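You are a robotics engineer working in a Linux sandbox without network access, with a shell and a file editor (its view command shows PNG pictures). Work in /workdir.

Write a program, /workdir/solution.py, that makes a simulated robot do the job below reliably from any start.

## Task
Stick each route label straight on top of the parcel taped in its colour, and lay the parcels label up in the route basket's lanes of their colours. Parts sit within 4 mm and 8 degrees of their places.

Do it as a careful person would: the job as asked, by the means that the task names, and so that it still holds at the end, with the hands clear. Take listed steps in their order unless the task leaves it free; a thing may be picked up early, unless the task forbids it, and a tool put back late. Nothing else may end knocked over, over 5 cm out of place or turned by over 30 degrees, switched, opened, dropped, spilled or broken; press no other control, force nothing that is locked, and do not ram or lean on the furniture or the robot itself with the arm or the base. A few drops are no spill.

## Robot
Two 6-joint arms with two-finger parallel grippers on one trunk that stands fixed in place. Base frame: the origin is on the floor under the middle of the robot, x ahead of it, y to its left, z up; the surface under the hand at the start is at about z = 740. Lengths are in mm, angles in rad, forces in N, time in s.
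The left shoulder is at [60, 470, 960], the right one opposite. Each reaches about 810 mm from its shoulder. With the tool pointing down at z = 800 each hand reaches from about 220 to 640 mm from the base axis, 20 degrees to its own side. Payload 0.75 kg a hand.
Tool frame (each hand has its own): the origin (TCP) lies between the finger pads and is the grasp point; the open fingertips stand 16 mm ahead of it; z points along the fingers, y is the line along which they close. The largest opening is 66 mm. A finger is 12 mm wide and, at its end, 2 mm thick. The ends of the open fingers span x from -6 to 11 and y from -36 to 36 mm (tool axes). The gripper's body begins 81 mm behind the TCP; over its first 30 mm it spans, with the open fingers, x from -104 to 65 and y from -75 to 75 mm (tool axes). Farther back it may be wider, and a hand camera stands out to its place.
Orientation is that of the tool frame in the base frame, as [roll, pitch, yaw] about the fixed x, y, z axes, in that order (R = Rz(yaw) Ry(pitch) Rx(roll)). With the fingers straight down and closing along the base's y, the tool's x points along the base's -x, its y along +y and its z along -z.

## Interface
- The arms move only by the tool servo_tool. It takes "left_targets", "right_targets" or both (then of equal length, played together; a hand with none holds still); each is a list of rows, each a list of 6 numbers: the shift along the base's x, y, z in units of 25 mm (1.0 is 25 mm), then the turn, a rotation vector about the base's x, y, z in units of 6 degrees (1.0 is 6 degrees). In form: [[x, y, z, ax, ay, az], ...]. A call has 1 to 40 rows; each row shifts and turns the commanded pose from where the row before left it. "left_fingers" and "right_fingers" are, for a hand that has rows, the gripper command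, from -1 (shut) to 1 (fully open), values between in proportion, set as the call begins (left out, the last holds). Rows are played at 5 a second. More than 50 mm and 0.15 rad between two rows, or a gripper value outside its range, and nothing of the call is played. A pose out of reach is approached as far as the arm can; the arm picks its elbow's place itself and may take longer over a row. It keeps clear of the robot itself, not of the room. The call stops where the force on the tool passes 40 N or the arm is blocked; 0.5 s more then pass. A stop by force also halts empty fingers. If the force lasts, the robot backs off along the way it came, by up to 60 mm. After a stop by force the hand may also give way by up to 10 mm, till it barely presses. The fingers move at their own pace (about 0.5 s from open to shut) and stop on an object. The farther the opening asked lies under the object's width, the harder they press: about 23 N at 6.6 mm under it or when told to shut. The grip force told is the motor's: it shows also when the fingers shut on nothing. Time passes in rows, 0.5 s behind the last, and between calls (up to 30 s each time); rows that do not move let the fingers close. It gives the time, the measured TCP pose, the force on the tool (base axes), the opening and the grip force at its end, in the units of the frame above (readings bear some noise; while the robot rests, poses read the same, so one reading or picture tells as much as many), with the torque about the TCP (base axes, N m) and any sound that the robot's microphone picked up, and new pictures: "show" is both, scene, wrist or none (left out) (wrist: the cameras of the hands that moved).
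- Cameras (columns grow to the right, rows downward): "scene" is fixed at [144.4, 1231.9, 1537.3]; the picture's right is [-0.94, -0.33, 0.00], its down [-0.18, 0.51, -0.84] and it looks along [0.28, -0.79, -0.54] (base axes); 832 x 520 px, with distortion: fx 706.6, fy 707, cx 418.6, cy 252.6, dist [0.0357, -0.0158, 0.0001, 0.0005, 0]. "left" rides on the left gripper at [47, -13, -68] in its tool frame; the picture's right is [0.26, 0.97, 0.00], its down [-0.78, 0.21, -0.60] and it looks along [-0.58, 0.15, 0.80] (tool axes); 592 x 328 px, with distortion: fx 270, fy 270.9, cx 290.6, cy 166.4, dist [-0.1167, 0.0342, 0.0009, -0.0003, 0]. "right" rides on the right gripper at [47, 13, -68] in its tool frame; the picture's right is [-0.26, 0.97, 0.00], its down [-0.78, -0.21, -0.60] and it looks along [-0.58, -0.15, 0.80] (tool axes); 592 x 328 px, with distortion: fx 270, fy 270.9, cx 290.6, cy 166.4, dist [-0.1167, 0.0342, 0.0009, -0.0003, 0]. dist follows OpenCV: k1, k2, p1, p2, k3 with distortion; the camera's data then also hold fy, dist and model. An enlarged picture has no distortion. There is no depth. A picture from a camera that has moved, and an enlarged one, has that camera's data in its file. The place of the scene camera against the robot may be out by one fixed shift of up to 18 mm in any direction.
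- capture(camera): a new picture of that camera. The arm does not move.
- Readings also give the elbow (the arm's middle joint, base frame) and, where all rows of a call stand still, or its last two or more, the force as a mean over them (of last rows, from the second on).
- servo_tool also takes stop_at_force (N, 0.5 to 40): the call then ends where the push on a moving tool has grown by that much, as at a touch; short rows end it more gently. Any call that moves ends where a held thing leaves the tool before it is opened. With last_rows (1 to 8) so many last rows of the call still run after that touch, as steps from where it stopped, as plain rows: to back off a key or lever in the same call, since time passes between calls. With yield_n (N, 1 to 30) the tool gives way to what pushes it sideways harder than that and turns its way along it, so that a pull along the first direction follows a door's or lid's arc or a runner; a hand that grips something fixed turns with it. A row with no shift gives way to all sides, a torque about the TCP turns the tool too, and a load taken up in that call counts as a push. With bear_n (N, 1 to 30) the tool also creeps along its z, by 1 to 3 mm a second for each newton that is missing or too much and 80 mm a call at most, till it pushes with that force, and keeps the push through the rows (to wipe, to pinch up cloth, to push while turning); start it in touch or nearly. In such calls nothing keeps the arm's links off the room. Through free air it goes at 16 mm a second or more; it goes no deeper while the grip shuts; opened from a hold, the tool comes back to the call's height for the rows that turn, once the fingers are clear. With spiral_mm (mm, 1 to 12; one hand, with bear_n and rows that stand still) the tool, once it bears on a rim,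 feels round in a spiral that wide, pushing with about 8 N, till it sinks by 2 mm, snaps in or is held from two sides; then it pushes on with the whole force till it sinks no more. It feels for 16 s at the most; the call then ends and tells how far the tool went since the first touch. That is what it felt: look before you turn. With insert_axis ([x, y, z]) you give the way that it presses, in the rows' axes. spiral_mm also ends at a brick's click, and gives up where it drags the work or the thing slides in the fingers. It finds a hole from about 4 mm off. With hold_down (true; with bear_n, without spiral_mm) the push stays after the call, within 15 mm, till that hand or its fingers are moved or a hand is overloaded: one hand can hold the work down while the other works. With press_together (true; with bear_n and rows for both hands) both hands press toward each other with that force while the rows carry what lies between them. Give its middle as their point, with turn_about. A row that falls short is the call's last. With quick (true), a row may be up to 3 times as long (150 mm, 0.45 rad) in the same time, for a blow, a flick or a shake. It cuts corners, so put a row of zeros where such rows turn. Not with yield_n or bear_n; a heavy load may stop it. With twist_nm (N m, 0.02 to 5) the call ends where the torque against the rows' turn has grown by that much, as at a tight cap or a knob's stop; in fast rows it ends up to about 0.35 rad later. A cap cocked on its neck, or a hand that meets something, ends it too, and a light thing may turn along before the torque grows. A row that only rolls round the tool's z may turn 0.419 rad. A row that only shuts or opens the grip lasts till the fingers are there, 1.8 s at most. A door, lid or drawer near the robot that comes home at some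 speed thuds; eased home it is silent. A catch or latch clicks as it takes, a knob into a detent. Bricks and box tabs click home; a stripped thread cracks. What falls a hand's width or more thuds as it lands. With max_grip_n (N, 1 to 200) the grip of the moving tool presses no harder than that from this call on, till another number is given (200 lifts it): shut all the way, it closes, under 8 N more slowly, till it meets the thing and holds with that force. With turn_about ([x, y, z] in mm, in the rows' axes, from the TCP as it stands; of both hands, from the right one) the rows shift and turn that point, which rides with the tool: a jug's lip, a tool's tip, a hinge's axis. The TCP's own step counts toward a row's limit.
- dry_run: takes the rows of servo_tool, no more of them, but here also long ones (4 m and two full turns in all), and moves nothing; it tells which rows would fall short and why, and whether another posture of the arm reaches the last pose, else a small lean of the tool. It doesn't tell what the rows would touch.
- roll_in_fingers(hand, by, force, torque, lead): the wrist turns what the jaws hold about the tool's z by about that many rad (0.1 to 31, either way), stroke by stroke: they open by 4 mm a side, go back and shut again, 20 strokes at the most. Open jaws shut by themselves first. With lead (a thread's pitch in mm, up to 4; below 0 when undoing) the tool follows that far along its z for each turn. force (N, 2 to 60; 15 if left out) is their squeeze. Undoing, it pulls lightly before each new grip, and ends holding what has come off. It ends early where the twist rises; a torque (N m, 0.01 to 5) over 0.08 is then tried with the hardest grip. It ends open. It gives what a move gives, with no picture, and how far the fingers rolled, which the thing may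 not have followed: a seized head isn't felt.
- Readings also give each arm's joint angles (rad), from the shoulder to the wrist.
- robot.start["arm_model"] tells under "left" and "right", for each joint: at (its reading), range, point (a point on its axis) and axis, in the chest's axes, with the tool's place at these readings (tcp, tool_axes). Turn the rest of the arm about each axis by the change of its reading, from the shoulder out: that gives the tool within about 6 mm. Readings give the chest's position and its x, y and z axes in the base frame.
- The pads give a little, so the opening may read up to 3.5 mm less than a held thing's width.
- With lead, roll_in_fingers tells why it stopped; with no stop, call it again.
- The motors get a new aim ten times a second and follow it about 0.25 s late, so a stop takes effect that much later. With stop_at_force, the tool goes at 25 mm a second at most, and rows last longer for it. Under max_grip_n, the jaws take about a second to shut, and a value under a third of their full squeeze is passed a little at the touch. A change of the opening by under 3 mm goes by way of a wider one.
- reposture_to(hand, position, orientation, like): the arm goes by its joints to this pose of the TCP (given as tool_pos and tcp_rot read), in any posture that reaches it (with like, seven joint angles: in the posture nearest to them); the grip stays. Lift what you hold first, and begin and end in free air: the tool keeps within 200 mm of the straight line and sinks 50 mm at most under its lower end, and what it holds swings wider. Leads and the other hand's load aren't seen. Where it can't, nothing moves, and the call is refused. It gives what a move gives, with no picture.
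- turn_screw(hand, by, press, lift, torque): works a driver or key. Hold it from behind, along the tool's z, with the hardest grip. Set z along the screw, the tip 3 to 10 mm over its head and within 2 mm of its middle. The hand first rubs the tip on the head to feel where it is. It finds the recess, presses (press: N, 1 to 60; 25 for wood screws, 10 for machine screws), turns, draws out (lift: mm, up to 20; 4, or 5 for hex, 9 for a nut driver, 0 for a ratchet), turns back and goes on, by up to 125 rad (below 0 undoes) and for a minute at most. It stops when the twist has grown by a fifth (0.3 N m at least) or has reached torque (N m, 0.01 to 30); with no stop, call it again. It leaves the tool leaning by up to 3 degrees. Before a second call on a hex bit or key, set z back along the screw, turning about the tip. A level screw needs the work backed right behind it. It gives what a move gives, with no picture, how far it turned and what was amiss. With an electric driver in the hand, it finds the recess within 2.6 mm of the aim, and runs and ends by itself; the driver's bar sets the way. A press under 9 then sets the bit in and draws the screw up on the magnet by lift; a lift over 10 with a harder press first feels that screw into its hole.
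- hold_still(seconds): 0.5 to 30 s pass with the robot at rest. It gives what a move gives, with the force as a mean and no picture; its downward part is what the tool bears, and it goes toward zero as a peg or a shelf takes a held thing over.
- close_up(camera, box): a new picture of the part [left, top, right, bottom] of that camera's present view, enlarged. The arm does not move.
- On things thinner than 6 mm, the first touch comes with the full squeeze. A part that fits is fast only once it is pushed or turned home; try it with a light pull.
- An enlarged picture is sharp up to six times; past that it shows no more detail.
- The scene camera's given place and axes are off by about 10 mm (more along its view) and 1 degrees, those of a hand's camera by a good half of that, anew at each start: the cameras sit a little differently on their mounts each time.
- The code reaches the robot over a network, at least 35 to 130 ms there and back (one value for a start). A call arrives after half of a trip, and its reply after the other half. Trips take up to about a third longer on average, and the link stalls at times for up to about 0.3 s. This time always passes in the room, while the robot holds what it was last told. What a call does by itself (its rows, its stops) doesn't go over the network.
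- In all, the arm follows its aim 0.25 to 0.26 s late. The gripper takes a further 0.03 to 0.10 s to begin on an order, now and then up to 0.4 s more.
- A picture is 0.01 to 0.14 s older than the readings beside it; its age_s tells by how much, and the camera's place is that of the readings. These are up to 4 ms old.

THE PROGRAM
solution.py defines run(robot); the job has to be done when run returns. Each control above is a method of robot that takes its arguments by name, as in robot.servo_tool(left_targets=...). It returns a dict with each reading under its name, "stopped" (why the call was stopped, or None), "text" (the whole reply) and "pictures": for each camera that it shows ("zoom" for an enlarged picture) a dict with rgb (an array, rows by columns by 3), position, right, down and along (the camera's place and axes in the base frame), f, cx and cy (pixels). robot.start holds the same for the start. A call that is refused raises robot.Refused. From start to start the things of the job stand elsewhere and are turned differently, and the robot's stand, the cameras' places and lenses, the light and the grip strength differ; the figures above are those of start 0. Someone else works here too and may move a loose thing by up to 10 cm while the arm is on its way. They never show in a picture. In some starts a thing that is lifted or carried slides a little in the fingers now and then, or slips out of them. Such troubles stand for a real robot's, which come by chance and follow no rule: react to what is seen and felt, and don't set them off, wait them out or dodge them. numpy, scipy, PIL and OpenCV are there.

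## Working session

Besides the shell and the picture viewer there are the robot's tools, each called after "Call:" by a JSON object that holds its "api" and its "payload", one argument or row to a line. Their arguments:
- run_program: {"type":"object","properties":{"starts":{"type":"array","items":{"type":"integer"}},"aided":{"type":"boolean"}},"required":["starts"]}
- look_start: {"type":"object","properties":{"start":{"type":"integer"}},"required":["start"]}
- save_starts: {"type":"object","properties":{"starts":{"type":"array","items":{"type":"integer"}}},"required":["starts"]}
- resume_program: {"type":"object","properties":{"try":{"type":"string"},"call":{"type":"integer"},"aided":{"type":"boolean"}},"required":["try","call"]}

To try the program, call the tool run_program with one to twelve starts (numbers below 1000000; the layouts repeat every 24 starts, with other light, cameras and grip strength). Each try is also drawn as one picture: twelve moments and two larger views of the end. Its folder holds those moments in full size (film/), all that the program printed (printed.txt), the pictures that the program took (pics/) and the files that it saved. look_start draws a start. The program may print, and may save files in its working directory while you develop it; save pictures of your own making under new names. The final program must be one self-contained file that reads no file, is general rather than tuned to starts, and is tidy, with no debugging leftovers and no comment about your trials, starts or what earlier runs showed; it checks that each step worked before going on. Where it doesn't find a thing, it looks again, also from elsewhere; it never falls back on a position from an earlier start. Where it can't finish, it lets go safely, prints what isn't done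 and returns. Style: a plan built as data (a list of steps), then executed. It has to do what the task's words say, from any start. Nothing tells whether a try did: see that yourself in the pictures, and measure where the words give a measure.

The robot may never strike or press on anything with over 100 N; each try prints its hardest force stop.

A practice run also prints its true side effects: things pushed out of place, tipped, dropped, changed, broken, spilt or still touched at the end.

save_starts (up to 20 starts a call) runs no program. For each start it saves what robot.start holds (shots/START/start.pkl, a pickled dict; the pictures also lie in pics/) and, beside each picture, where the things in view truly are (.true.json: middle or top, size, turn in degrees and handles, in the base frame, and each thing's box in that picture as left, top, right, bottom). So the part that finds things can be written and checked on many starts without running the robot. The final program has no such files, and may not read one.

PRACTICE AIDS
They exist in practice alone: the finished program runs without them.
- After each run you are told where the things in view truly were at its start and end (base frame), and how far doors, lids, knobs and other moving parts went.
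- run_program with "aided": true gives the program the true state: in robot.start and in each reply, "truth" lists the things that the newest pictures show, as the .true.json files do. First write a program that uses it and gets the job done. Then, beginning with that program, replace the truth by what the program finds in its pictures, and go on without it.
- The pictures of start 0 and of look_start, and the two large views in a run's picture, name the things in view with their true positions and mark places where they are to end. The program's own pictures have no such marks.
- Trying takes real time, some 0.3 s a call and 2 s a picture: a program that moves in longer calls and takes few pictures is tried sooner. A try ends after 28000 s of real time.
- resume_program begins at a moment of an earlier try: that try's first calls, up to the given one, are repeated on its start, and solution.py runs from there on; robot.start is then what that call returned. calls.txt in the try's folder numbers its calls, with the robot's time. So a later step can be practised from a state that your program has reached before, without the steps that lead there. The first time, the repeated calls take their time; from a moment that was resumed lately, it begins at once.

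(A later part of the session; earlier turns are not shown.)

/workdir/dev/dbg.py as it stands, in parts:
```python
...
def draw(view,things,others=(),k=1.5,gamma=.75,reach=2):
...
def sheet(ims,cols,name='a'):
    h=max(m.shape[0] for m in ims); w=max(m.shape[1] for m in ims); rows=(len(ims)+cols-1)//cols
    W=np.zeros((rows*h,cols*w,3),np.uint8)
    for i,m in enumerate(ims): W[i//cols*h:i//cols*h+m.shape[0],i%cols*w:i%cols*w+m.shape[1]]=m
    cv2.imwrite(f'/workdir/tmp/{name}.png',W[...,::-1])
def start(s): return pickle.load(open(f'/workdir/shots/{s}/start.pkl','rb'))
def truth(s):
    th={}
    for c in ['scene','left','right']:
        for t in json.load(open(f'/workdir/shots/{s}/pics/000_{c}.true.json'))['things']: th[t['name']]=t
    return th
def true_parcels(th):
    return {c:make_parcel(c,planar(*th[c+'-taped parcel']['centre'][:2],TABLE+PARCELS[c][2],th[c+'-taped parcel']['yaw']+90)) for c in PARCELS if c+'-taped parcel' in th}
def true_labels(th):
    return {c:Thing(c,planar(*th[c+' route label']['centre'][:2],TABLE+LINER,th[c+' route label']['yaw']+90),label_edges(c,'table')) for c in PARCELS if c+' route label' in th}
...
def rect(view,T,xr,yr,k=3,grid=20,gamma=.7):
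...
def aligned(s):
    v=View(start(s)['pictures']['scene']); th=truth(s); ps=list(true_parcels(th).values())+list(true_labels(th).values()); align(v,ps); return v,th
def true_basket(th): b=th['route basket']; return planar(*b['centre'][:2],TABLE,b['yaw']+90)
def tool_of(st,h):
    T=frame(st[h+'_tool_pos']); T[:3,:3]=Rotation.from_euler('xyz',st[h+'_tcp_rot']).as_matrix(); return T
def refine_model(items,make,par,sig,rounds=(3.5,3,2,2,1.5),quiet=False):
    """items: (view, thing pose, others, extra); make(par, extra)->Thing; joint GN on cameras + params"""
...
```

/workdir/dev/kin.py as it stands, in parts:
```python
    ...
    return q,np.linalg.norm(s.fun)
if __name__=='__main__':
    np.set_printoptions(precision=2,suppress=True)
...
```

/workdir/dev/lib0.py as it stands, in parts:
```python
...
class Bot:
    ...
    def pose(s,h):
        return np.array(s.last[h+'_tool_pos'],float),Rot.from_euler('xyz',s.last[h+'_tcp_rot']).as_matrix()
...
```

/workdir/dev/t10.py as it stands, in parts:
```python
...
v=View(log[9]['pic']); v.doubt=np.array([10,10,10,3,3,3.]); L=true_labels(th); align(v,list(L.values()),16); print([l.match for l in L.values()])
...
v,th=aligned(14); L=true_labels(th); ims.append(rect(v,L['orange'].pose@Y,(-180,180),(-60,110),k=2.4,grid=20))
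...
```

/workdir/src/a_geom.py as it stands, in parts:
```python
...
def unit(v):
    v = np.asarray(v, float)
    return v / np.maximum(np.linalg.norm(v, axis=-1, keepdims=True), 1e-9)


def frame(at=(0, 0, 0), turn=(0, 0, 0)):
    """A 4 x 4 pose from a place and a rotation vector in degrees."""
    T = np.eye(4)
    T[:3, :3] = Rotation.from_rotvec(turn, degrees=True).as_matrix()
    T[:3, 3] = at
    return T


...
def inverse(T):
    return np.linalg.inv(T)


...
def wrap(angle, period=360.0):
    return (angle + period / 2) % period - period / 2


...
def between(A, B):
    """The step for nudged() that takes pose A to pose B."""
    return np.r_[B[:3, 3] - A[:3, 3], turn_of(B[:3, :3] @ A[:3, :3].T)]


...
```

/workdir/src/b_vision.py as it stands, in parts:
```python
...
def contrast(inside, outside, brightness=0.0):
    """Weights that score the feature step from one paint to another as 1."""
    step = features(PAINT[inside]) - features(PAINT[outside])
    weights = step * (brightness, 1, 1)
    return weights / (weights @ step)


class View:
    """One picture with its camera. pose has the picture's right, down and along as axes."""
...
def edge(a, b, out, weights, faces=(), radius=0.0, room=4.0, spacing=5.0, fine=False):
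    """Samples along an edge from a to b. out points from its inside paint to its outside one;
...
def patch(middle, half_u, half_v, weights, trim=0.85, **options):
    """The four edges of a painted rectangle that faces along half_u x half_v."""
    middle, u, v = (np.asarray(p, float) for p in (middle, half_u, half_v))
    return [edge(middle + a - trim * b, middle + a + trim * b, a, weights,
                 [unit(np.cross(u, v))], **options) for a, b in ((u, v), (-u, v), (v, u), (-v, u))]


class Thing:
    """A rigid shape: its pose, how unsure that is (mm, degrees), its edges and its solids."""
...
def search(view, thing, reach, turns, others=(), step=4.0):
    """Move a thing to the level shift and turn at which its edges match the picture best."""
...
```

```bash
cd /workdir && cat dev/dbg.py && cat dev/lib0.py && cat dev/t9.py && cat dev/m.py
```

```text
import glob,json,pickle,sys
for f in sorted(glob.glob('/workdir/src/[a-c]_*.py')): exec(open(f).read())
np.set_printoptions(precision=1,suppress=True,linewidth=220)
def draw(view,things,others=(),k=1.5,gamma=.75,reach=2):
    im=cv2.resize(view.rgb,None,fx=k,fy=k,interpolation=cv2.INTER_CUBIC); im=np.uint8(255*(im/255)**gamma)
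    cs,_=cv2.findContours(view.hidden,cv2.RETR_LIST,cv2.CHAIN_APPROX_SIMPLE); cv2.drawContours(im,[np.int32(c*k) for c in cs],-1,(0,255,255),1)
    for t in things:
        P,ac,sc,off=find_edges(view,t,[*things,*others],reach)
        if not len(P): continue
        for u,o,s in zip(view.project(P)[0],off,sc):
            c=(255,0,0) if np.isnan(o) else (0,255,0) if abs(o)<2.5*np.hypot(.35,.5/s) else (255,0,255)
            cv2.circle(im,tuple(np.int32(((u+.5)*k-.5)*16)),16,c,-1,cv2.LINE_AA,4)
    return im
def sheet(ims,cols,name='a'):
    h=max(m.shape[0] for m in ims); w=max(m.shape[1] for m in ims); rows=(len(ims)+cols-1)//cols
    W=np.zeros((rows*h,cols*w,3),np.uint8)
    for i,m in enumerate(ims): W[i//cols*h:i//cols*h+m.shape[0],i%cols*w:i%cols*w+m.shape[1]]=m
    cv2.imwrite(f'/workdir/tmp/{name}.png',W[...,::-1])
def start(s): return pickle.load(open(f'/workdir/shots/{s}/start.pkl','rb'))
def truth(s):
    th={}
    for c in ['scene','left','right']:
        for t in json.load(open(f'/workdir/shots/{s}/pics/000_{c}.true.json'))['things']: th[t['name']]=t
    return th
def true_parcels(th):
    return {c:make_parcel(c,planar(*th[c+'-taped parcel']['centre'][:2],TABLE+PARCELS[c][2],th[c+'-taped parcel']['yaw']+90)) for c in PARCELS if c+'-taped parcel' in th}
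def true_labels(th):
    return {c:Thing(c,planar(*th[c+' route label']['centre'][:2],TABLE+LINER,th[c+' route label']['yaw']+90),label_edges(c,'table')) for c in PARCELS if c+' route label' in th}
def group(things):
    return Thing('all',np.eye(4),[moved([t.edges],t.pose) for t in things],doubt=np.zeros(6))
def align(view,things,reach=45):
    "camera only: coarse shift, then fit"
    g=group(things); search(view,g,reach,[0]); d=g.at.copy(); view.pose=shifted(view.pose,-d); view.pivot=view.pivot-d
    for t in things: t.doubt=np.array([.4,.4,0,0,0,.4])
    fit(view,things,reaches=(14,10,7,5,3.5,2.5,2,2))
def rect(view,T,xr,yr,k=3,grid=20,gamma=.7):
    "plane z=0 of T: columns along x, rows along y"
    a,b=np.meshgrid(np.arange(xr[0],xr[1],1/k),np.arange(yr[0],yr[1],1/k))
    u=view.project(apply(T,np.stack([a,b,0*a],-1)))[0].astype(np.float32)
    im=cv2.remap(view.rgb,u,None,cv2.INTER_CUBIC); im=np.uint8(255*(im/255)**gamma)
    for x in range(int(np.ceil(xr[0]/grid))*grid,xr[1],grid):
        cv2.putText(im,str(x),(int((x-xr[0])*k),10),0,.33,(255,255,0))
        for y in range(int(np.ceil(yr[0]/grid))*grid,yr[1],grid): cv2.drawMarker(im,(int((x-xr[0])*k),int((y-yr[0])*k)),(255,255,0),0,5)
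    for y in range(int(np.ceil(yr[0]/grid))*grid,yr[1],grid): cv2.putText(im,str(y),(0,int((y-yr[0])*k)),0,.33,(255,255,0))
    return im
def aligned(s):
    v=View(start(s)['pictures']['scene']); th=truth(s); ps=list(true_parcels(th).values())+list(true_labels(th).values()); align(v,ps); return v,th
def true_basket(th): b=th['route basket']; return planar(*b['centre'][:2],TABLE,b['yaw']+90)
def tool_of(st,h):
    T=frame(st[h+'_tool_pos']); T[:3,:3]=Rotation.from_euler('xyz',st[h+'_tcp_rot']).as_matrix(); return T
def refine_model(items,make,par,sig,rounds=(3.5,3,2,2,1.5),quiet=False):
    """items: (view, thing pose, others, extra); make(par, extra)->Thing; joint GN on cameras + params"""
    names=list(par); x0=np.array([par[k] for k in names],float); x=x0.copy(); sg=np.array([sig.get(k,3.) for k in names])
    cum=[np.zeros(6) for _ in items]
    for reach in rounds:
        H=np.diag(1/sg**2); g=-(x-x0)/sg**2; keep=[]; allr=[]
        for (v,pose,others,extra),c in zip(items,cum):
            def mk(x): t=make(dict(zip(names,x)),extra); t.pose=pose; return t
            t=mk(x); P,ac,sc,off=find_edges(v,t,[t,*others],reach); ok=~np.isnan(off); P,ac,sc,off=P[ok],ac[ok],sc[ok],off[ok]
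            base=t.outline(v)[0]; idx=np.array([np.argmin(((base-p)**2).sum(1)) for p in P],int); Jm=np.zeros((len(P),len(x)))
            for k in range(len(x)):
                y=x.copy(); y[k]+=1e-4; Q=mk(y).outline(v)[0]
                if len(Q)==len(base): Jm[:,k]=((Q-base)[idx]*ac).sum(1)/1e-4
            for o in others:
                P2,ac2,sc2,off2=find_edges(v,o,[t,*others],reach); ok=~np.isnan(off2)
                P=np.r_[P,P2[ok]]; ac=np.r_[ac,ac2[ok]]; sc=np.r_[sc,sc2[ok]]; off=np.r_[off,off2[ok]]; Jm=np.r_[Jm,np.zeros((ok.sum(),len(x)))]
            Jc=-np.c_[ac,np.radians(np.cross(P-v.pivot,ac))]; noise=np.hypot(.25,.4/sc)
            w=1/(1+(off/np.maximum(reach*.4,1.5*noise))**2)**2/noise**2/4; allr.append(off)
            Hcc=Jc.T@(Jc*w[:,None])+np.diag(1/v.doubt**2); Hcm=Jc.T@(Jm*w[:,None]); gc=Jc.T@(w*off)-c/v.doubt**2
            H=H+Jm.T@(Jm*w[:,None])-Hcm.T@np.linalg.solve(Hcc,Hcm); g=g+Jm.T@(w*off)-Hcm.T@np.linalg.solve(Hcc,gc); keep.append((Hcc,Hcm,gc))
        d=np.linalg.solve(H,g); x=x+d
        for (v,*_),(Hcc,Hcm,gc),c in zip(items,keep,cum):
            s=np.linalg.solve(Hcc,gc-Hcm@d); c+=s; v.pose=nudged(v.pose,s,v.pivot); v.pivot=v.pivot+s[:3]
        if not quiet: print('reach',reach,'median |r|',np.round(np.median(np.abs(np.concatenate(allr))),3),len(np.concatenate(allr)))
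    sd=np.sqrt(np.diag(np.linalg.inv(H))); print(' '.join(f'{k}={a:.2f}±{b:.2f}' for k,a,b in zip(names,x,sd)))
    return dict(zip(names,x))
def mount(h):
    s=SIDE[h]; M=frame((47.3,-13*s,-68)); M[:3,:3]=Rotation.from_matrix(np.array([[.2555*s,-.775,-.578],[.967,.205*s,.1525*s],[0,-.5975,.8015]])).as_matrix(); return M
import numpy as np, cv2, pickle
from scipy.spatial.transform import Rotation as Rot
def rv(v): return Rot.from_rotvec(np.asarray(v,float)).as_matrix()
def logr(R): return Rot.from_matrix(R).as_rotvec()
def unit(v): v=np.asarray(v,float); return v/np.linalg.norm(v)
def down(yaw=0.0, lean=0.0):
    "fingers down, closing across heading yaw (deg); lean>0 tips the fingers toward the heading"
    return rv([0,0,np.radians(yaw)])@rv([0,-np.radians(lean),0])@np.diag([-1.,1,-1])
def side(yaw,pitch,sign=1):
    "fingers point along heading yaw, pitch deg below level, closing up/down; sign=+1: tool y up"
    p=np.radians(pitch); z=np.array([np.cos(p),0,-np.sin(p)]); y=sign*np.array([np.sin(p),0,np.cos(p)])
    return rv([0,0,np.radians(yaw)])@np.column_stack([np.cross(y,z),y,z])
class Bot:
    def __init__(s,robot):
        s.r=robot; s.last=robot.start; s.log=[]
    def pose(s,h):
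        return np.array(s.last[h+'_tool_pos'],float),Rot.from_euler('xyz',s.last[h+'_tcp_rot']).as_matrix()
    def servo(s,**k):
        r=s.r.servo_tool(**k); s.last=r
        if r['stopped']: print('STOP',r['stopped'])
        return r
    def go(s,h,p=None,R=None,step=40,rstep=0.12,grip=None,fix=0,**k):
        p0,R0=s.pose(h)
        p=p0 if p is None else np.asarray(p,float); R=R0 if R is None else R
        d=p-p0; w=logr(R@R0.T)
        n=int(max(1,np.ceil(np.linalg.norm(d)/step),np.ceil(np.linalg.norm(w)/rstep)))
        row=list(d/n/25)+list(np.degrees(w)/n/6)
        if grip is not None: k[h+'_fingers']=grip
        while n>0:
            r=s.servo(**{h+'_targets':[row]*min(n,40)},**k); n-=40
            if r['stopped']: return r
        if fix: return s.go(h,p,R,fix=fix-1)
        return r
    def rel(s,h,d,w=(0,0,0),n=1,**k):
        row=list(np.asarray(d,float)/n/25)+list(np.asarray(w,float)/n/6)
        return s.servo(**{h+'_targets':[row]*n},**k)
    def grip(s,h,mm,n=3,**k):
        return s.servo(**{h+'_targets':[[0]*6]*n,h+'_fingers':float(np.clip(mm/33-1,-1,1))},**k)
    def cap(s,c,box=None):
        r=s.r.capture(camera=c) if box is None else s.r.close_up(camera=c,box=[int(b) for b in box])
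        p=r['pictures'][c if box is None else 'zoom']
        s.log.append(dict(cam=c,box=box,pic=p,read={k:v for k,v in s.last.items() if k not in('pictures','text')},truth=r.get('truth')))
        s.truth=r.get('truth')
        return p
    def zoom_at(s,c,P,w=140):
        pic=s.r.start['pictures'][c]
        u=proj(pic,P); h=w*pic['rgb'].shape[0]/pic['rgb'].shape[1]
        return s.cap(c,[u[0]-w/2,u[1]-h/2,u[0]+w/2,u[1]+h/2])
    def save(s): pickle.dump(s.log,open('log.pkl','wb'))
    def say(s,h,t=''):
        l=s.last; print(t,l['time'],l[h+'_tool_pos'],l[h+'_tcp_rot'],'F',l[h+'_wrist_force'],'w',l[h+'_width'],l[h+'_grip_force'])
def proj(pic,P):
    R=np.array([pic['right'],pic['down'],pic['along']]); c=(np.asarray(P,float)-pic['position'])@R.T
    x=c[...,0]/c[...,2]; y=c[...,1]/c[...,2]
    if 'dist' in pic:
        k1,k2,p1,p2,k3=pic['dist']; r2=x*x+y*y; g=1+k1*r2+k2*r2*r2
        x,y=x*g+2*p1*x*y+p2*(r2+2*x*x), y*g+p1*(r2+2*y*y)+2*p2*x*y
    return np.stack([pic['f']*x+pic['cx'],pic.get('fy',pic['f'])*y+pic['cy']],-1)
def thing(truth,n):
    for t in truth:
        if t['name']==n: return t
def ik(h,p,R):
    "both wrist branches: list of (q, margin)"
    s=1 if h=='right' else -1
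    w=np.asarray(p,float)-200*R[:,2]-[60,-470*s,960]
    a=np.arctan2(w[1],w[0]); r=np.hypot(w[0],w[1]); d=np.hypot(r,w[2]); L1=np.hypot(59.5,300); off=np.arctan2(59.5,300)
    c=(d*d-L1*L1-300**2)/(2*L1*300)
    if abs(c)>=1: return []
    e=np.arccos(c); q4=e+off; q2=np.arctan2(r,w[2])-np.arctan2(300*np.sin(e),L1+300*np.cos(e))-off
    M=(rv([0,0,a])@rv([0,q2+q4,0])).T@R
    out=[]
    for k in (1,-1):
        q6=k*np.arccos(np.clip(M[2,2],-1,1)); q5=np.arctan2(k*M[1,2],k*M[0,2]); q7=np.arctan2(k*M[2,1],-k*M[2,0])
        q=np.array([s*a,q2,0,q4,s*q5,q6,s*q7])
        m=min(1.2217-q2,q4-off,3.107-q4,3.054-abs(q5),2.199-q6,q6+1.833,3.054-abs(q7))
        out.append((q,m))
    return out
def repost(b,h,p,R,branch):
    q=[q for q,m in ik(h,p,R) if q[5]*branch>0][0]
    r=b.r.reposture_to(hand=h,position=list(map(float,p)),orientation=list(Rot.from_matrix(R).as_euler('xyz')),like=list(q))
    b.last=r; print('repost',r['stopped'],r[h+'_joint angles'],np.round(q,2)); return r
from dbg import *
def fingers(p,w):
    E=[]; W=contrast('dark','table',1.0)*[1,0,0]
    for s in (1,-1):
        a=np.array([p['x1'],s*(w/2+p['t']),16]); da=np.array([p['ax'],s*p['ay'],-1])
        c=np.array([p['x0'],s*w/2,16]); dc=np.array([p['cx'],s*p['cy'],-1])
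        E+=[edge(a+1.5*da,a+28*da,(1,s,0),W,spacing=1.5,room=3),edge(c+1.5*dc,c+28*dc,(-1,-s,0),W,spacing=1.5,room=3),
            edge(c+[1,0,0],(p['x1']-1.5,s*w/2,16),(0,-s,0.1),W,spacing=.8,room=3)]
    return Thing('f',np.eye(4),E,doubt=np.zeros(6))
par=dict(x1=6,x0=-4,t=2,ax=.35,ay=.45,cx=-.3,cy=.07)
items=[];info=[]
for s in range(24):
    st=start(s)
    for h in SIDE:
        v=View(st['pictures'][h]); v.pose=np.eye(4); best=(-9,None)
        for dz in (-9,-6,-3,0,3,6,9):
            t=fingers(par,st[h+'_width']); t.pose=shifted(inverse(mount(h)),(0,0,dz)); sc=search(v,t,13,[0],step=1.5)
            if sc>best[0]: best=(sc,t.pose)
        v.pose=inverse(best[1]); v.pivot=v.pose[:3,3].copy(); v.doubt=np.array([30,30,30,.6,.6,.6])
        items.append((v,np.eye(4),[],st[h+'_width'])); info.append((s,h))
par=refine_model(items,fingers,par,dict(x1=.01,ax=.2,ay=.2,cx=.2,cy=.2),rounds=(4,3,3,2,2,1.5,1,1))
D=np.array([between(mount(h),it[0].pose) for it,(s,h) in zip(items,info)]); print(D[::2].mean(0),D[1::2].mean(0),D.std(0),np.abs(D).max(0))
sheet([draw(items[i][0],[fingers(par,66)],gamma=.5,reach=1)[60:400,100:800] for i in (10,11,18,19)],2)
"montage: m.py out cols scale files..."
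import sys
from PIL import Image,ImageDraw
out,cols,w=sys.argv[1],int(sys.argv[2]),int(sys.argv[3]); fs=sys.argv[4:]
ims=[Image.open(f).convert('RGB') for f in fs]
ims=[m.resize((w,int(m.height*w/m.width)),Image.LANCZOS) for m in ims]
h=max(m.height for m in ims); rows=(len(ims)+cols-1)//cols
W=Image.new('RGB',(cols*w,rows*h))
for i,(m,f) in enumerate(zip(ims,fs)):
    ImageDraw.Draw(m).text((3,3),f.split('/')[-1],fill=(255,255,0)); W.paste(m,((i%cols)*w,(i//cols)*h))
W.save('/workdir/tmp/'+out+'.png')
```

View /workdir/start0/pics/000_scene.png

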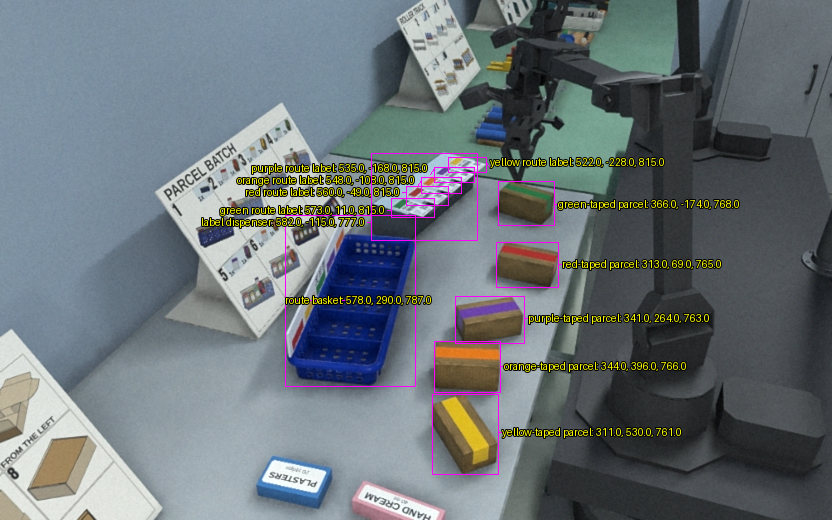

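```bash
cd /workdir/dev && cat > t11.py <<'E'
from dbg import *
for s in range(24):
    th=truth(s); st=start(s)
    f=lambda n:(lambda t:f"({t['centre'][0]:.0f},{t['centre'][1]:.0f},{wrap(t['yaw']+90):.0f})")(th[n]) if n in th else '--'
    print(s,'B',f('route basket'),'D',f('label dispenser'),' '.join(c[0]+f(c+'-taped parcel') for c in PARCELS), 'L',np.round(st['left_tool_pos']),'R',np.round(st['right_tool_pos']))
print(truth(0).keys()); print(truth(0)['route basket']); print([ (k,v['centre'],v['size'],v['yaw']) for k,v in truth(0).items() if 'leaf' in k or 'instr' in k])
E
python3 t11.py; cat t10.py; cat e6.py
```

```text
0 B (578,290,11) D (582,-115,-12) r(313,69,178) y(311,530,133) g(366,-174,-14) p(341,264,-146) o(344,396,15) L [333. 119. 995.] R [ 336. -109. 1040.]
1 B (527,318,-6) D (535,-124,8) r(314,186,-20) y(323,559,42) g(367,1,-40) p(320,295,20) o(316,402,20) L [367. 200. 991.] R [ 373. -186. 1021.]
2 B (561,411,-171) D -- r(320,277,28) y(350,611,67) g(358,72,-158) p(542,134,7) o(375,434,175) L [ 320.  151. 1033.] R [ 348. -688.  967.]
3 B (527,320,8) D (507,-94,3) r(344,17,-33) y(336,549,96) g(367,-155,73) p(361,333,-78) o(353,196,-60) L [ 323.  146. 1054.] R [ 389. -148.  967.]
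4 B (559,297,161) D (603,-128,8) r(427,-5,-175) y(330,439,-127) g(379,-200,6) p(318,137,21) o(335,269,-12) L [ 261.  125. 1070.] R [ 325. -138. 1028.]
5 B (611,295,-3) D (499,-170,21) r(413,140,9) y(355,507,-107) g(323,-21,103) p(435,376,166) o(377,236,-7) L [ 338.  102. 1044.] R [ 312. -167. 1046.]
6 B (506,315,-4) D (555,-124,-17) r(340,108,-77) y(332,514,-74) g(386,-29,58) p(317,234,-30) o(324,378,161) L [ 369.  198. 1034.] R [ 276.  -87. 1069.]
7 B (559,351,3) D (538,-113,-4) r(373,199,9) y(346,433,-3) g(374,-55,-29) p(391,315,17) o(349,85,-179) L [ 265.  118. 1075.] R [ 265. -117. 1085.]
8 B (571,201,-5) D (571,-225,-2) r(392,76,18) y(407,449,112) g(427,-85,81) p(397,183,1) o(324,268,-3) L [ 277.   84. 1048.] R [ 361. -209. 1019.]
9 B (608,366,-17) D (532,-86,-17) r(383,-20,93) y(425,574,84) g(346,166,121) p(420,307,101) o(387,431,-17) L [ 262.  123. 1067.] R [ 334. -113. 1025.]
10 B (550,348,172) D (582,-89,-10) r(318,-60,6) y(354,481,34) g(335,53,-84) p(341,185,80) o(315,304,-1) L [ 394.  220. 1010.] R [ 330. -124. 1004.]
11 B (573,210,-178) D (618,-171,17) r(387,-98,-178) y(362,463,49) g(393,28,174) p(404,190,0) o(356,284,16) L [ 335.  113. 1014.] R [ 308. -175. 1064.]
12 B (530,306,-179) D (527,-94,-4) r(315,132,28) y(278,445,6) g(343,-44,-6) p(358,236,-3) o(358,346,19) L [ 327.  135. 1046.] R [ 332. -121. 1051.]
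13 B (570,196,0) D (588,-192,2) r(363,70,-119) y(453,484,3) g(369,-257,-155) p(341,229,10) o(365,317,175) L [345.  70. 965.] R [ 352. -224. 1053.]
14 B (613,279,-16) D (556,-164,-20) r(356,-99,-117) y(343,132,15) g(359,27,-19) p(384,239,-23) o(390,387,26) L [ 319.  153. 1037.] R [ 262. -121. 1068.]
15 B (621,358,-15) D (506,-49,-9) r(387,197,75) y(456,637,163) g(380,20,-79) p(322,489,-86) o(407,412,85) L [ 310.  171. 1086.] R [ 278.  -76. 1048.]
16 B (624,400,173) D (581,-142,6) r(398,101,100) y(435,582,-163) g(696,107,-91) p(344,269,142) o(359,397,156) L [ 323.  144. 1040.] R [ 270. -104. 1082.]
17 B (562,254,165) D (597,-171,9) r(381,-59,-101) y(300,491,110) g(472,-94,-99) p(338,212,28) o(339,345,-1) L [ 327.  134. 1023.] R [ 312. -168. 1075.]
18 B (535,256,-2) D (527,-178,1) r(343,90,-26) y(302,404,79) g(334,-63,32) p(315,274,-8) o(399,423,-89) L [ 330.  128. 1054.] R [ 260. -126. 1087.]
19 B (542,330,2) D -- r(336,165,10) y(317,507,-76) g(326,-106,147) p(353,30,-20) o(361,318,-53) L [ 404.  228. 1010.] R [ 336. -706. 1045.]
20 B (557,294,-5) D (438,-109,6) r(328,131,11) y(359,487,-114) g(314,17,-92) p(349,226,-14) o(345,360,-10) L [326. 137. 990.] R [ 272.  -97. 1066.]
21 B (520,339,-4) D (545,-106,14) r(325,201,2) y(372,532,82) g(354,16,-75) p(345,300,13) o(357,387,-1) L [ 308.  176. 1065.] R [ 374. -185. 1008.]
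22 B (642,219,-1) D (579,-195,-1) r(374,74,30) y(478,417,100) g(426,-100,-55) p(406,226,155) o(356,337,13) L [401. 115. 966.] R [ 316. -160. 1084.]
23 B (543,270,6) D (552,-128,4) r(409,-49,-8) y(386,549,-84) g(288,102,-101) p(387,214,94) o(350,350,-16) L [ 328.  131. 1017.] R [ 316. -160. 1025.]
dict_keys(['route basket', 'red-taped parcel', 'red route label', 'yellow-taped parcel', 'yellow route label', 'green-taped parcel', 'green route label', 'purple-taped parcel', 'purple route label', 'orange-taped parcel', 'orange route label', 'label dispenser'])
{'name': 'route basket', 'centre': [578.0, 290.0, 787.0], 'size': [400.0, 156.0, 94.0], 'yaw': -79.0, 'tilt': 0, 'foot_top_z': [740.0, 834.0], 'box': [529, 88, 594, 122]}
[]
from dbg import *
ims=[]
Y=np.array([[0,1,0,0],[1,0,0,0],[0,0,1,0],[0,0,0,1.]])
log=pickle.load(open('../runs/004_start3/../005_start3/log.pkl','rb')); th=truth(3)
v=View(log[9]['pic']); v.doubt=np.array([10,10,10,3,3,3.]); L=true_labels(th); align(v,list(L.values()),16); print([l.match for l in L.values()])
ims.append(rect(v,L['red'].pose@Y,(-100,110),(-50,100),k=4,grid=10))
v,th=aligned(14); L=true_labels(th); ims.append(rect(v,L['orange'].pose@Y,(-180,180),(-60,110),k=2.4,grid=20))
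for s in (1,10):
    v,th=aligned(s); t=th['leaflet']; T=planar(*t['centre'][:2],TABLE,t['yaw']+90)
    ims.append(rect(v,T@frame((-96.5,0,0),(0,-68,0))@Y,(-240,240),(-30,310),k=1.5))
sheet(ims,2)
def run(robot):
    b=Bot(robot); T=robot.start['truth']; sc=robot.start['pictures']['scene']
    B=thing(T,'route basket'); c=np.array(B['centre'])
    b.go('right',[250,-420,1050])
    for dy,dx,z,yaw,lean in ((0,-20,1010,8,-20),(0,10,960,8,-30),(-90,0,900,8,-25),(90,0,900,8,-25),(0,-120,930,8,0),(-120,-40,930,-60,-10),(100,0,930,-100,-10)):
        b.go('left',[c[0]+dx,c[1]+dy,z],down(yaw,lean)); b.cap('left',[0,0,592,328]); b.cap('left',[130,0,430,166])
    b.go('left',[590,170,900],down(-10,25)); b.cap('left'); b.cap('left',[200,100,400,210])
    P=np.array([380,130,900.]); v=unit(P-sc['position'])
    for k in range(3):
        if k==0: y=v; z=unit(np.cross(y,[0,0,1])); z=z if z[0]>0 else -z; R=np.column_stack([np.cross(y,z),y,z])
        if k==1: R=R@rv([0,0,np.pi/2])
        if k==2: R=R@rv([0,0,-np.pi])
        P1=P+70*R[:,2]+[0,0,40]
        print([(np.round(q,2),m) for q,m in ik('left',P1,R)])
        try:
            q=max(ik('left',P1,R),key=lambda s:s[1])[0]
            repost(b,'left',P1,R,np.sign(q[5]))
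        except Exception as e: print(e); continue
        b.zoom_at('scene',P1-90*R[:,2],400)
    b.save()
```

```bash
cd /workdir/dev && python3 - <<'E'
from dbg import *
L=pickle.load(open('/workdir/runs/010_start3/log.pkl','rb'))
sheet([np.uint8(255*(L[i]['pic']['rgb']/255)**.7) for i in (0,2,4,6,8,10)],2)
print(L[0]['read'].keys()); print(L[0]['pic'].keys())
E
```

```text
dict_keys(['stopped', 'time', 'left_tool_pos', 'left_tcp_rot', 'left_wrist_force', 'left_ft_torque', 'left_width', 'left_grip_force', 'left_joint angles', 'left_elbow', 'right_tool_pos', 'right_tcp_rot', 'right_wrist_force', 'right_ft_torque', 'right_width', 'right_grip_force', 'right_joint angles', 'right_elbow', "left joints allow a turn about the tool's z of", 'chest position', 'chest axes', 'truth'])
dict_keys(['position', 'right', 'down', 'along', 'f', 'cx', 'cy', 'age_s', 'rgb'])
```

View /workdir/tmp/a.png

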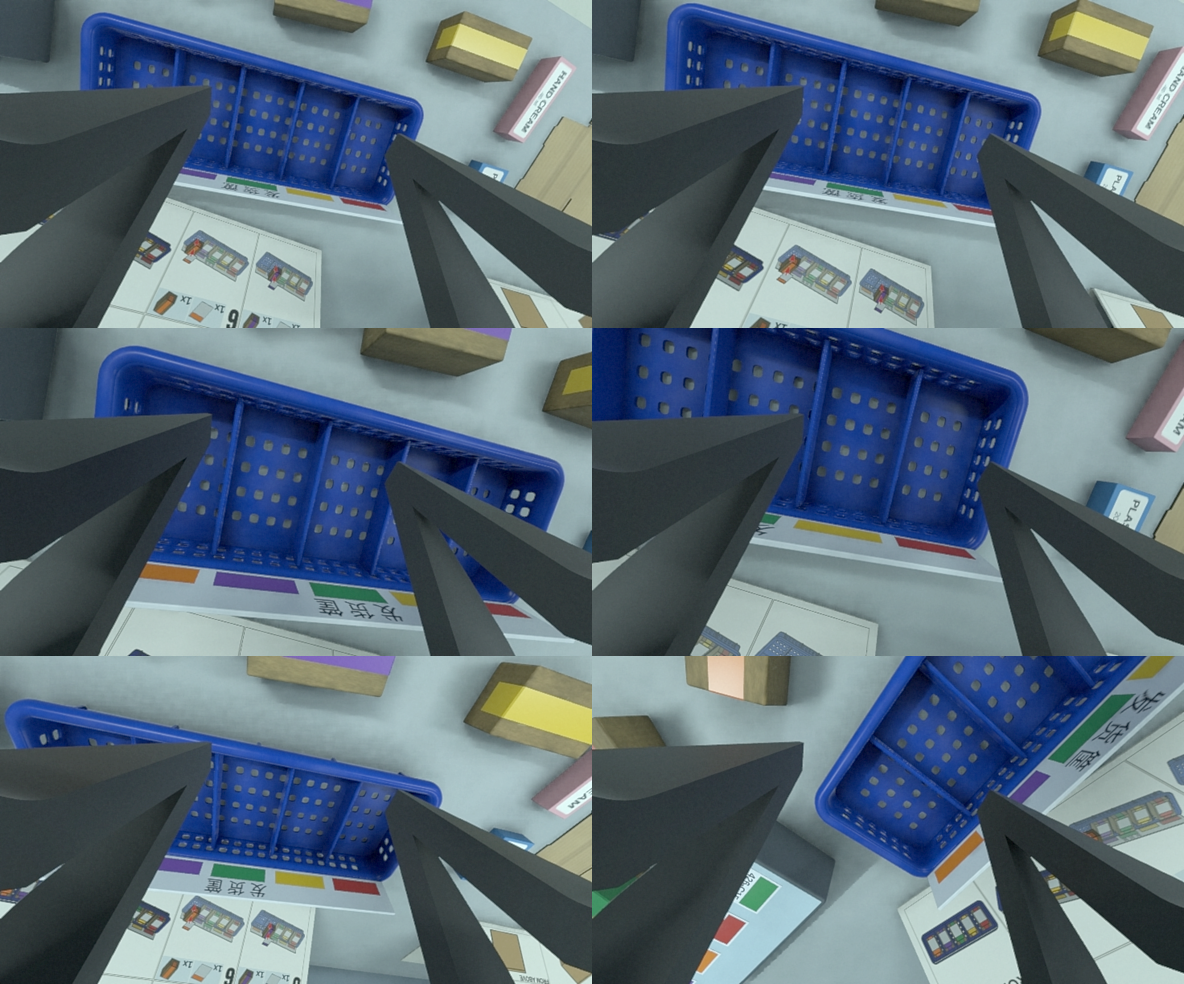

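```bash
cd /workdir/dev && cat > t12.py <<'E'
from dbg import *
def basket(p,_=None):
    E=[]; blue=contrast('blue','table')
    hx,hy,c,r,z=p['hx'],p['hy'],p['c'],p['r'],p['z']
    fx,fy=p['fx'],p['fy']
    for sx,sy in itertools.product((1,-1),repeat=2):
        ang=np.radians([0,30,60,90]); 
        ring=[(hx,0)]+[(hx-c+c*np.cos(a),hy-c+c*np.sin(a)) for a in ang]+[(0,hy)]
        ring=np.array(ring)*(sx,sy)
        for k,(a,b) in enumerate(zip(ring,ring[1:])):
            out=unit([(b-a)[1]*sx*sy,-(b-a)[0]*sx*sy,0])
            n={0:30,4:10}.get(k,2)
            if sx>0 and k==0: continue
            E.append(edge((*a,z),(*b,z),out+[0,0,.0],blue,[UP,out-.35*UP],radius=r,spacing=np.linalg.norm(b-a)/n))
    for i,col in enumerate(PARCELS):
        E+=patch((p['sx'],(2-i)*p['pitch'],p['pz']),(0,0,p['ph']),(0,p['pw'],0),contrast(col,'white',.3),room=4,spacing=5.7)
    hole=contrast('table','blue')
    for j in range(-10,11):
        if min(abs(abs(j*16.4)-d) for d in (37.5,112.5))<7: continue
        for x in (-3,-1,1,3):
            E+=patch((x*p['gx'],j*p['gy'],p['fz']),(p['hw'],0,0),(0,p['hh'],0),hole,room=3,fine=True,spacing=9)
    t=Thing('basket',np.eye(4),E,[box((-76,-68),(-200,200),(0,48)),box((72,76),(-192,192),(0,94)),box((-76,76),(-200,-190),(0,48)),box((-76,76),(190,200),(0,48))]+[box((-70,70),(y-1.5,y+1.5),(0,28)) for y in (-112.5,-37.5,37.5,112.5)],doubt=np.zeros(6))
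    return t
par=dict(hx=73,hy=195,c=20,r=5,z=43,fx=62,fy=184,sx=72.5,pitch=75,pz=61.5,ph=9.5,pw=31,gx=11.8,gy=16.4,fz=2,hw=4,hh=4)
if __name__=='__main__':
    L=pickle.load(open('/workdir/runs/010_start3/log.pkl','rb')); th=truth(3); B=true_basket(th); items=[]
    for i in range(14):
        v=View(L[i]['pic']); T=tool_of(L[i]['read'],'left'); v.doubt=np.array([15,15,15,4,4,4.])
        v.hidden[:]=cv2.dilate(cv2.morphologyEx(((np.linalg.norm(v.image[...,1:],axis=-1)<.3)&(v.image[...,0]<4.15)).astype(np.uint8),cv2.MORPH_OPEN,np.ones((15,15))),np.ones((7,7)))
        t=basket(par); t.pose=B.copy(); ps=list(true_parcels(th).values())
        best=None
        search(v,t,40,[-6,-3,0,3,6]); D=B@inverse(t.pose); v.pose=D@v.pose; v.pivot=v.pose[:3,3].copy(); t.pose=B
        fit(v,[t],reaches=(12,9,7,5,3.5,2.5,2)); print(i,t.match,t.found,between(View(L[i]['pic']).pose,v.pose))
        items.append((v,B,[],None))
    for s in range(0,24,2):
        v,th=aligned(s); ps=list(true_parcels(th).values())+list(true_labels(th).values()); items.append((v,true_basket(th),ps,None))
    par=refine_model(items,basket,par,dict(gx=.5,gy=.5,pitch=1,gyy=1),rounds=(4,3.5,3,2,2,1.5))
    ims=[]
    for i in (0,4,6,9,10,12):
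        t=basket(par); t.pose=B; ims.append(draw(items[i][0],[t],k=1.3))
    sheet(ims,2)
E
python3 t12.py
```

```text
0 0.7620253164556962 301 [ 19.9 -10.2  -3.5   2.7   3.   -1. ]
1 0.9962962962962963 269 [11.4 -4.4 -7.   1.7  1.6 -0.8]
2 0.7642487046632125 295 [20.6 -8.5 -5.6  2.5  3.6 -1.2]
3 0.8612244897959184 211 [ 5.9 11.8 -8.1  1.7  1.3 -0.8]
4 0.7628571428571429 267 [20.7 -0.5 -2.5  1.1  4.8 -1. ]
5 0.7716535433070866 98 [ 4.1 -1.4 -9.6  1.4  0.7 -0.8]
6 0.631578947368421 168 [21.7  2.3 -3.  -0.2  4.5 -1.1]
7 0.8596491228070176 147 [ 2.3 -4.5 -7.2  1.6  0.2 -1.1]
8 0.564625850340136 166 [ 5.  -3.3 -8.2  2.3 -0.9 -1.2]
9 0.3937007874015748 50 [ 2.4 38.8 -5.5  0.6  0.4 -2.3]
10 0.7622641509433963 202 [ 17.1 -11.1   2.6   2.5   3.4  -0.9]
11 0.9433962264150944 150 [ 8.3 -7.  -5.1  1.6  1.3 -0.7]
12 0.8852941176470588 301 [12.6 -6.9 -1.9  1.6  4.1 -1. ]
13 0.8657718120805369 129 [16.8 -5.5 -3.9  1.3  5.2 -1. ]
reach 4 median |r| 0.628 9715
reach 3.5 median |r| 0.645 15056
reach 3 median |r| 0.483 15097
reach 2 median |r| 0.432 15062
reach 2 median |r| 0.418 15056
reach 1.5 median |r| 0.413 15046
hx=73.67±0.66 hy=196.07±0.73 c=19.67±0.70 r=4.83±0.65 z=38.82±0.28 fx=62.00±3.00 fy=184.00±3.00 sx=67.63±0.16 pitch=74.13±0.11 pz=58.94±0.31 ph=9.57±0.11 pw=30.49±0.11 gx=11.63±0.01 gy=16.32±0.01 fz=1.92±0.18 hw=4.47±0.03 hh=3.92±0.03
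```

View /workdir/tmp/a.png

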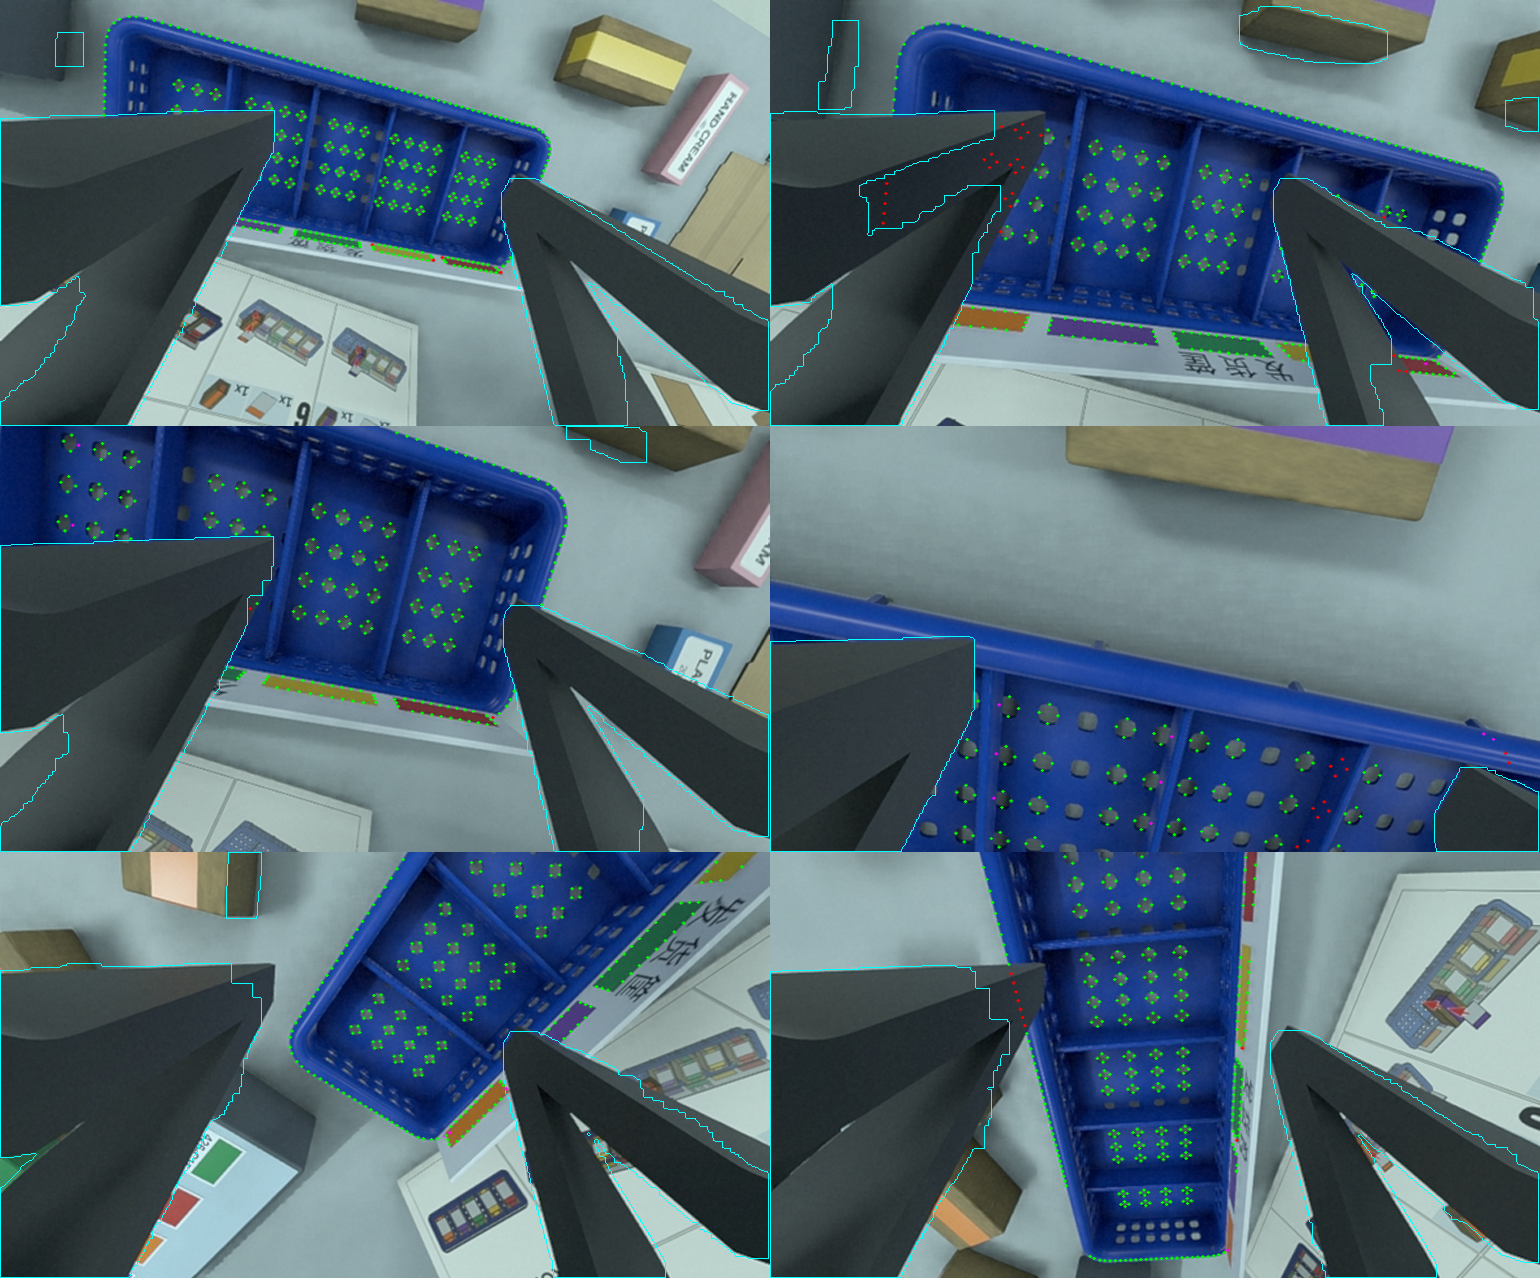

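```bash
cd /workdir/dev && python3 - <<'E'
import re
s=open('t12.py').read()
s=s.replace("par=dict(hx=73,hy=195,c=20,r=5,z=43,fx=62,fy=184,sx=72.5,pitch=75,pz=61.5,ph=9.5,pw=31,gx=11.8,gy=16.4,fz=2,hw=4,hh=4)","par=dict(hx=73.5,hy=196,c=20,r=4.5,z=39,fx=62,fy=184,sx=67.6,pitch=74.1,pz=59,ph=9.5,pw=30.5,gx=11.63,gy=16.32,fz=2,hw=4.3,hh=4)")
s=s.replace("for i in range(14):","for i in (0,1,2,3,4,5,6,7,10,11,12,13):")
s=s.replace("rounds=(4,3.5,3,2,2,1.5)","rounds=(3.5,3,3,2,2,2,1.5,1.5)")
s=s[:s.index("    ims=[]")]+'''    Y=np.array([[0,1,0,0],[1,0,0,0],[0,0,1,0],[0,0,0,1.]])
    pickle.dump([(it[0],it[1]) for it in items],open('../tmp/bviews.pkl','wb'))
    ims=[rect(items[i][0],B@frame((0,0,z))@Y,(-210,210),(-90,110),k=2.3,grid=10) for i,z in ((2,2),(10,2),(2,27),(10,27))]
    S=np.array([[0,0,1,par['sx']],[1,0,0,0],[0,-1,0,0],[0,0,0,1.]])
    ims+=[rect(items[i][0],items[i][1]@S,(-210,210),(-110,10),k=2.3,grid=10) for i in (4,12)]
    sheet(ims,2)
'''
open('t12.py','w').write(s)
E
python3 t12.py | tail -3
```

```text
reach 1.5 median |r| 0.418 14330
reach 1.5 median |r| 0.417 14334
hx=74.07±0.68 hy=196.47±0.75 c=19.94±0.72 r=4.39±0.66 z=38.74±0.28 fx=62.00±3.00 fy=184.00±3.00 sx=67.51±0.17 pitch=74.08±0.12 pz=58.52±0.36 ph=9.93±0.12 pw=30.52±0.12 gx=11.63±0.02 gy=16.31±0.01 fz=1.85±0.18 hw=4.52±0.03 hh=3.92±0.03
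```

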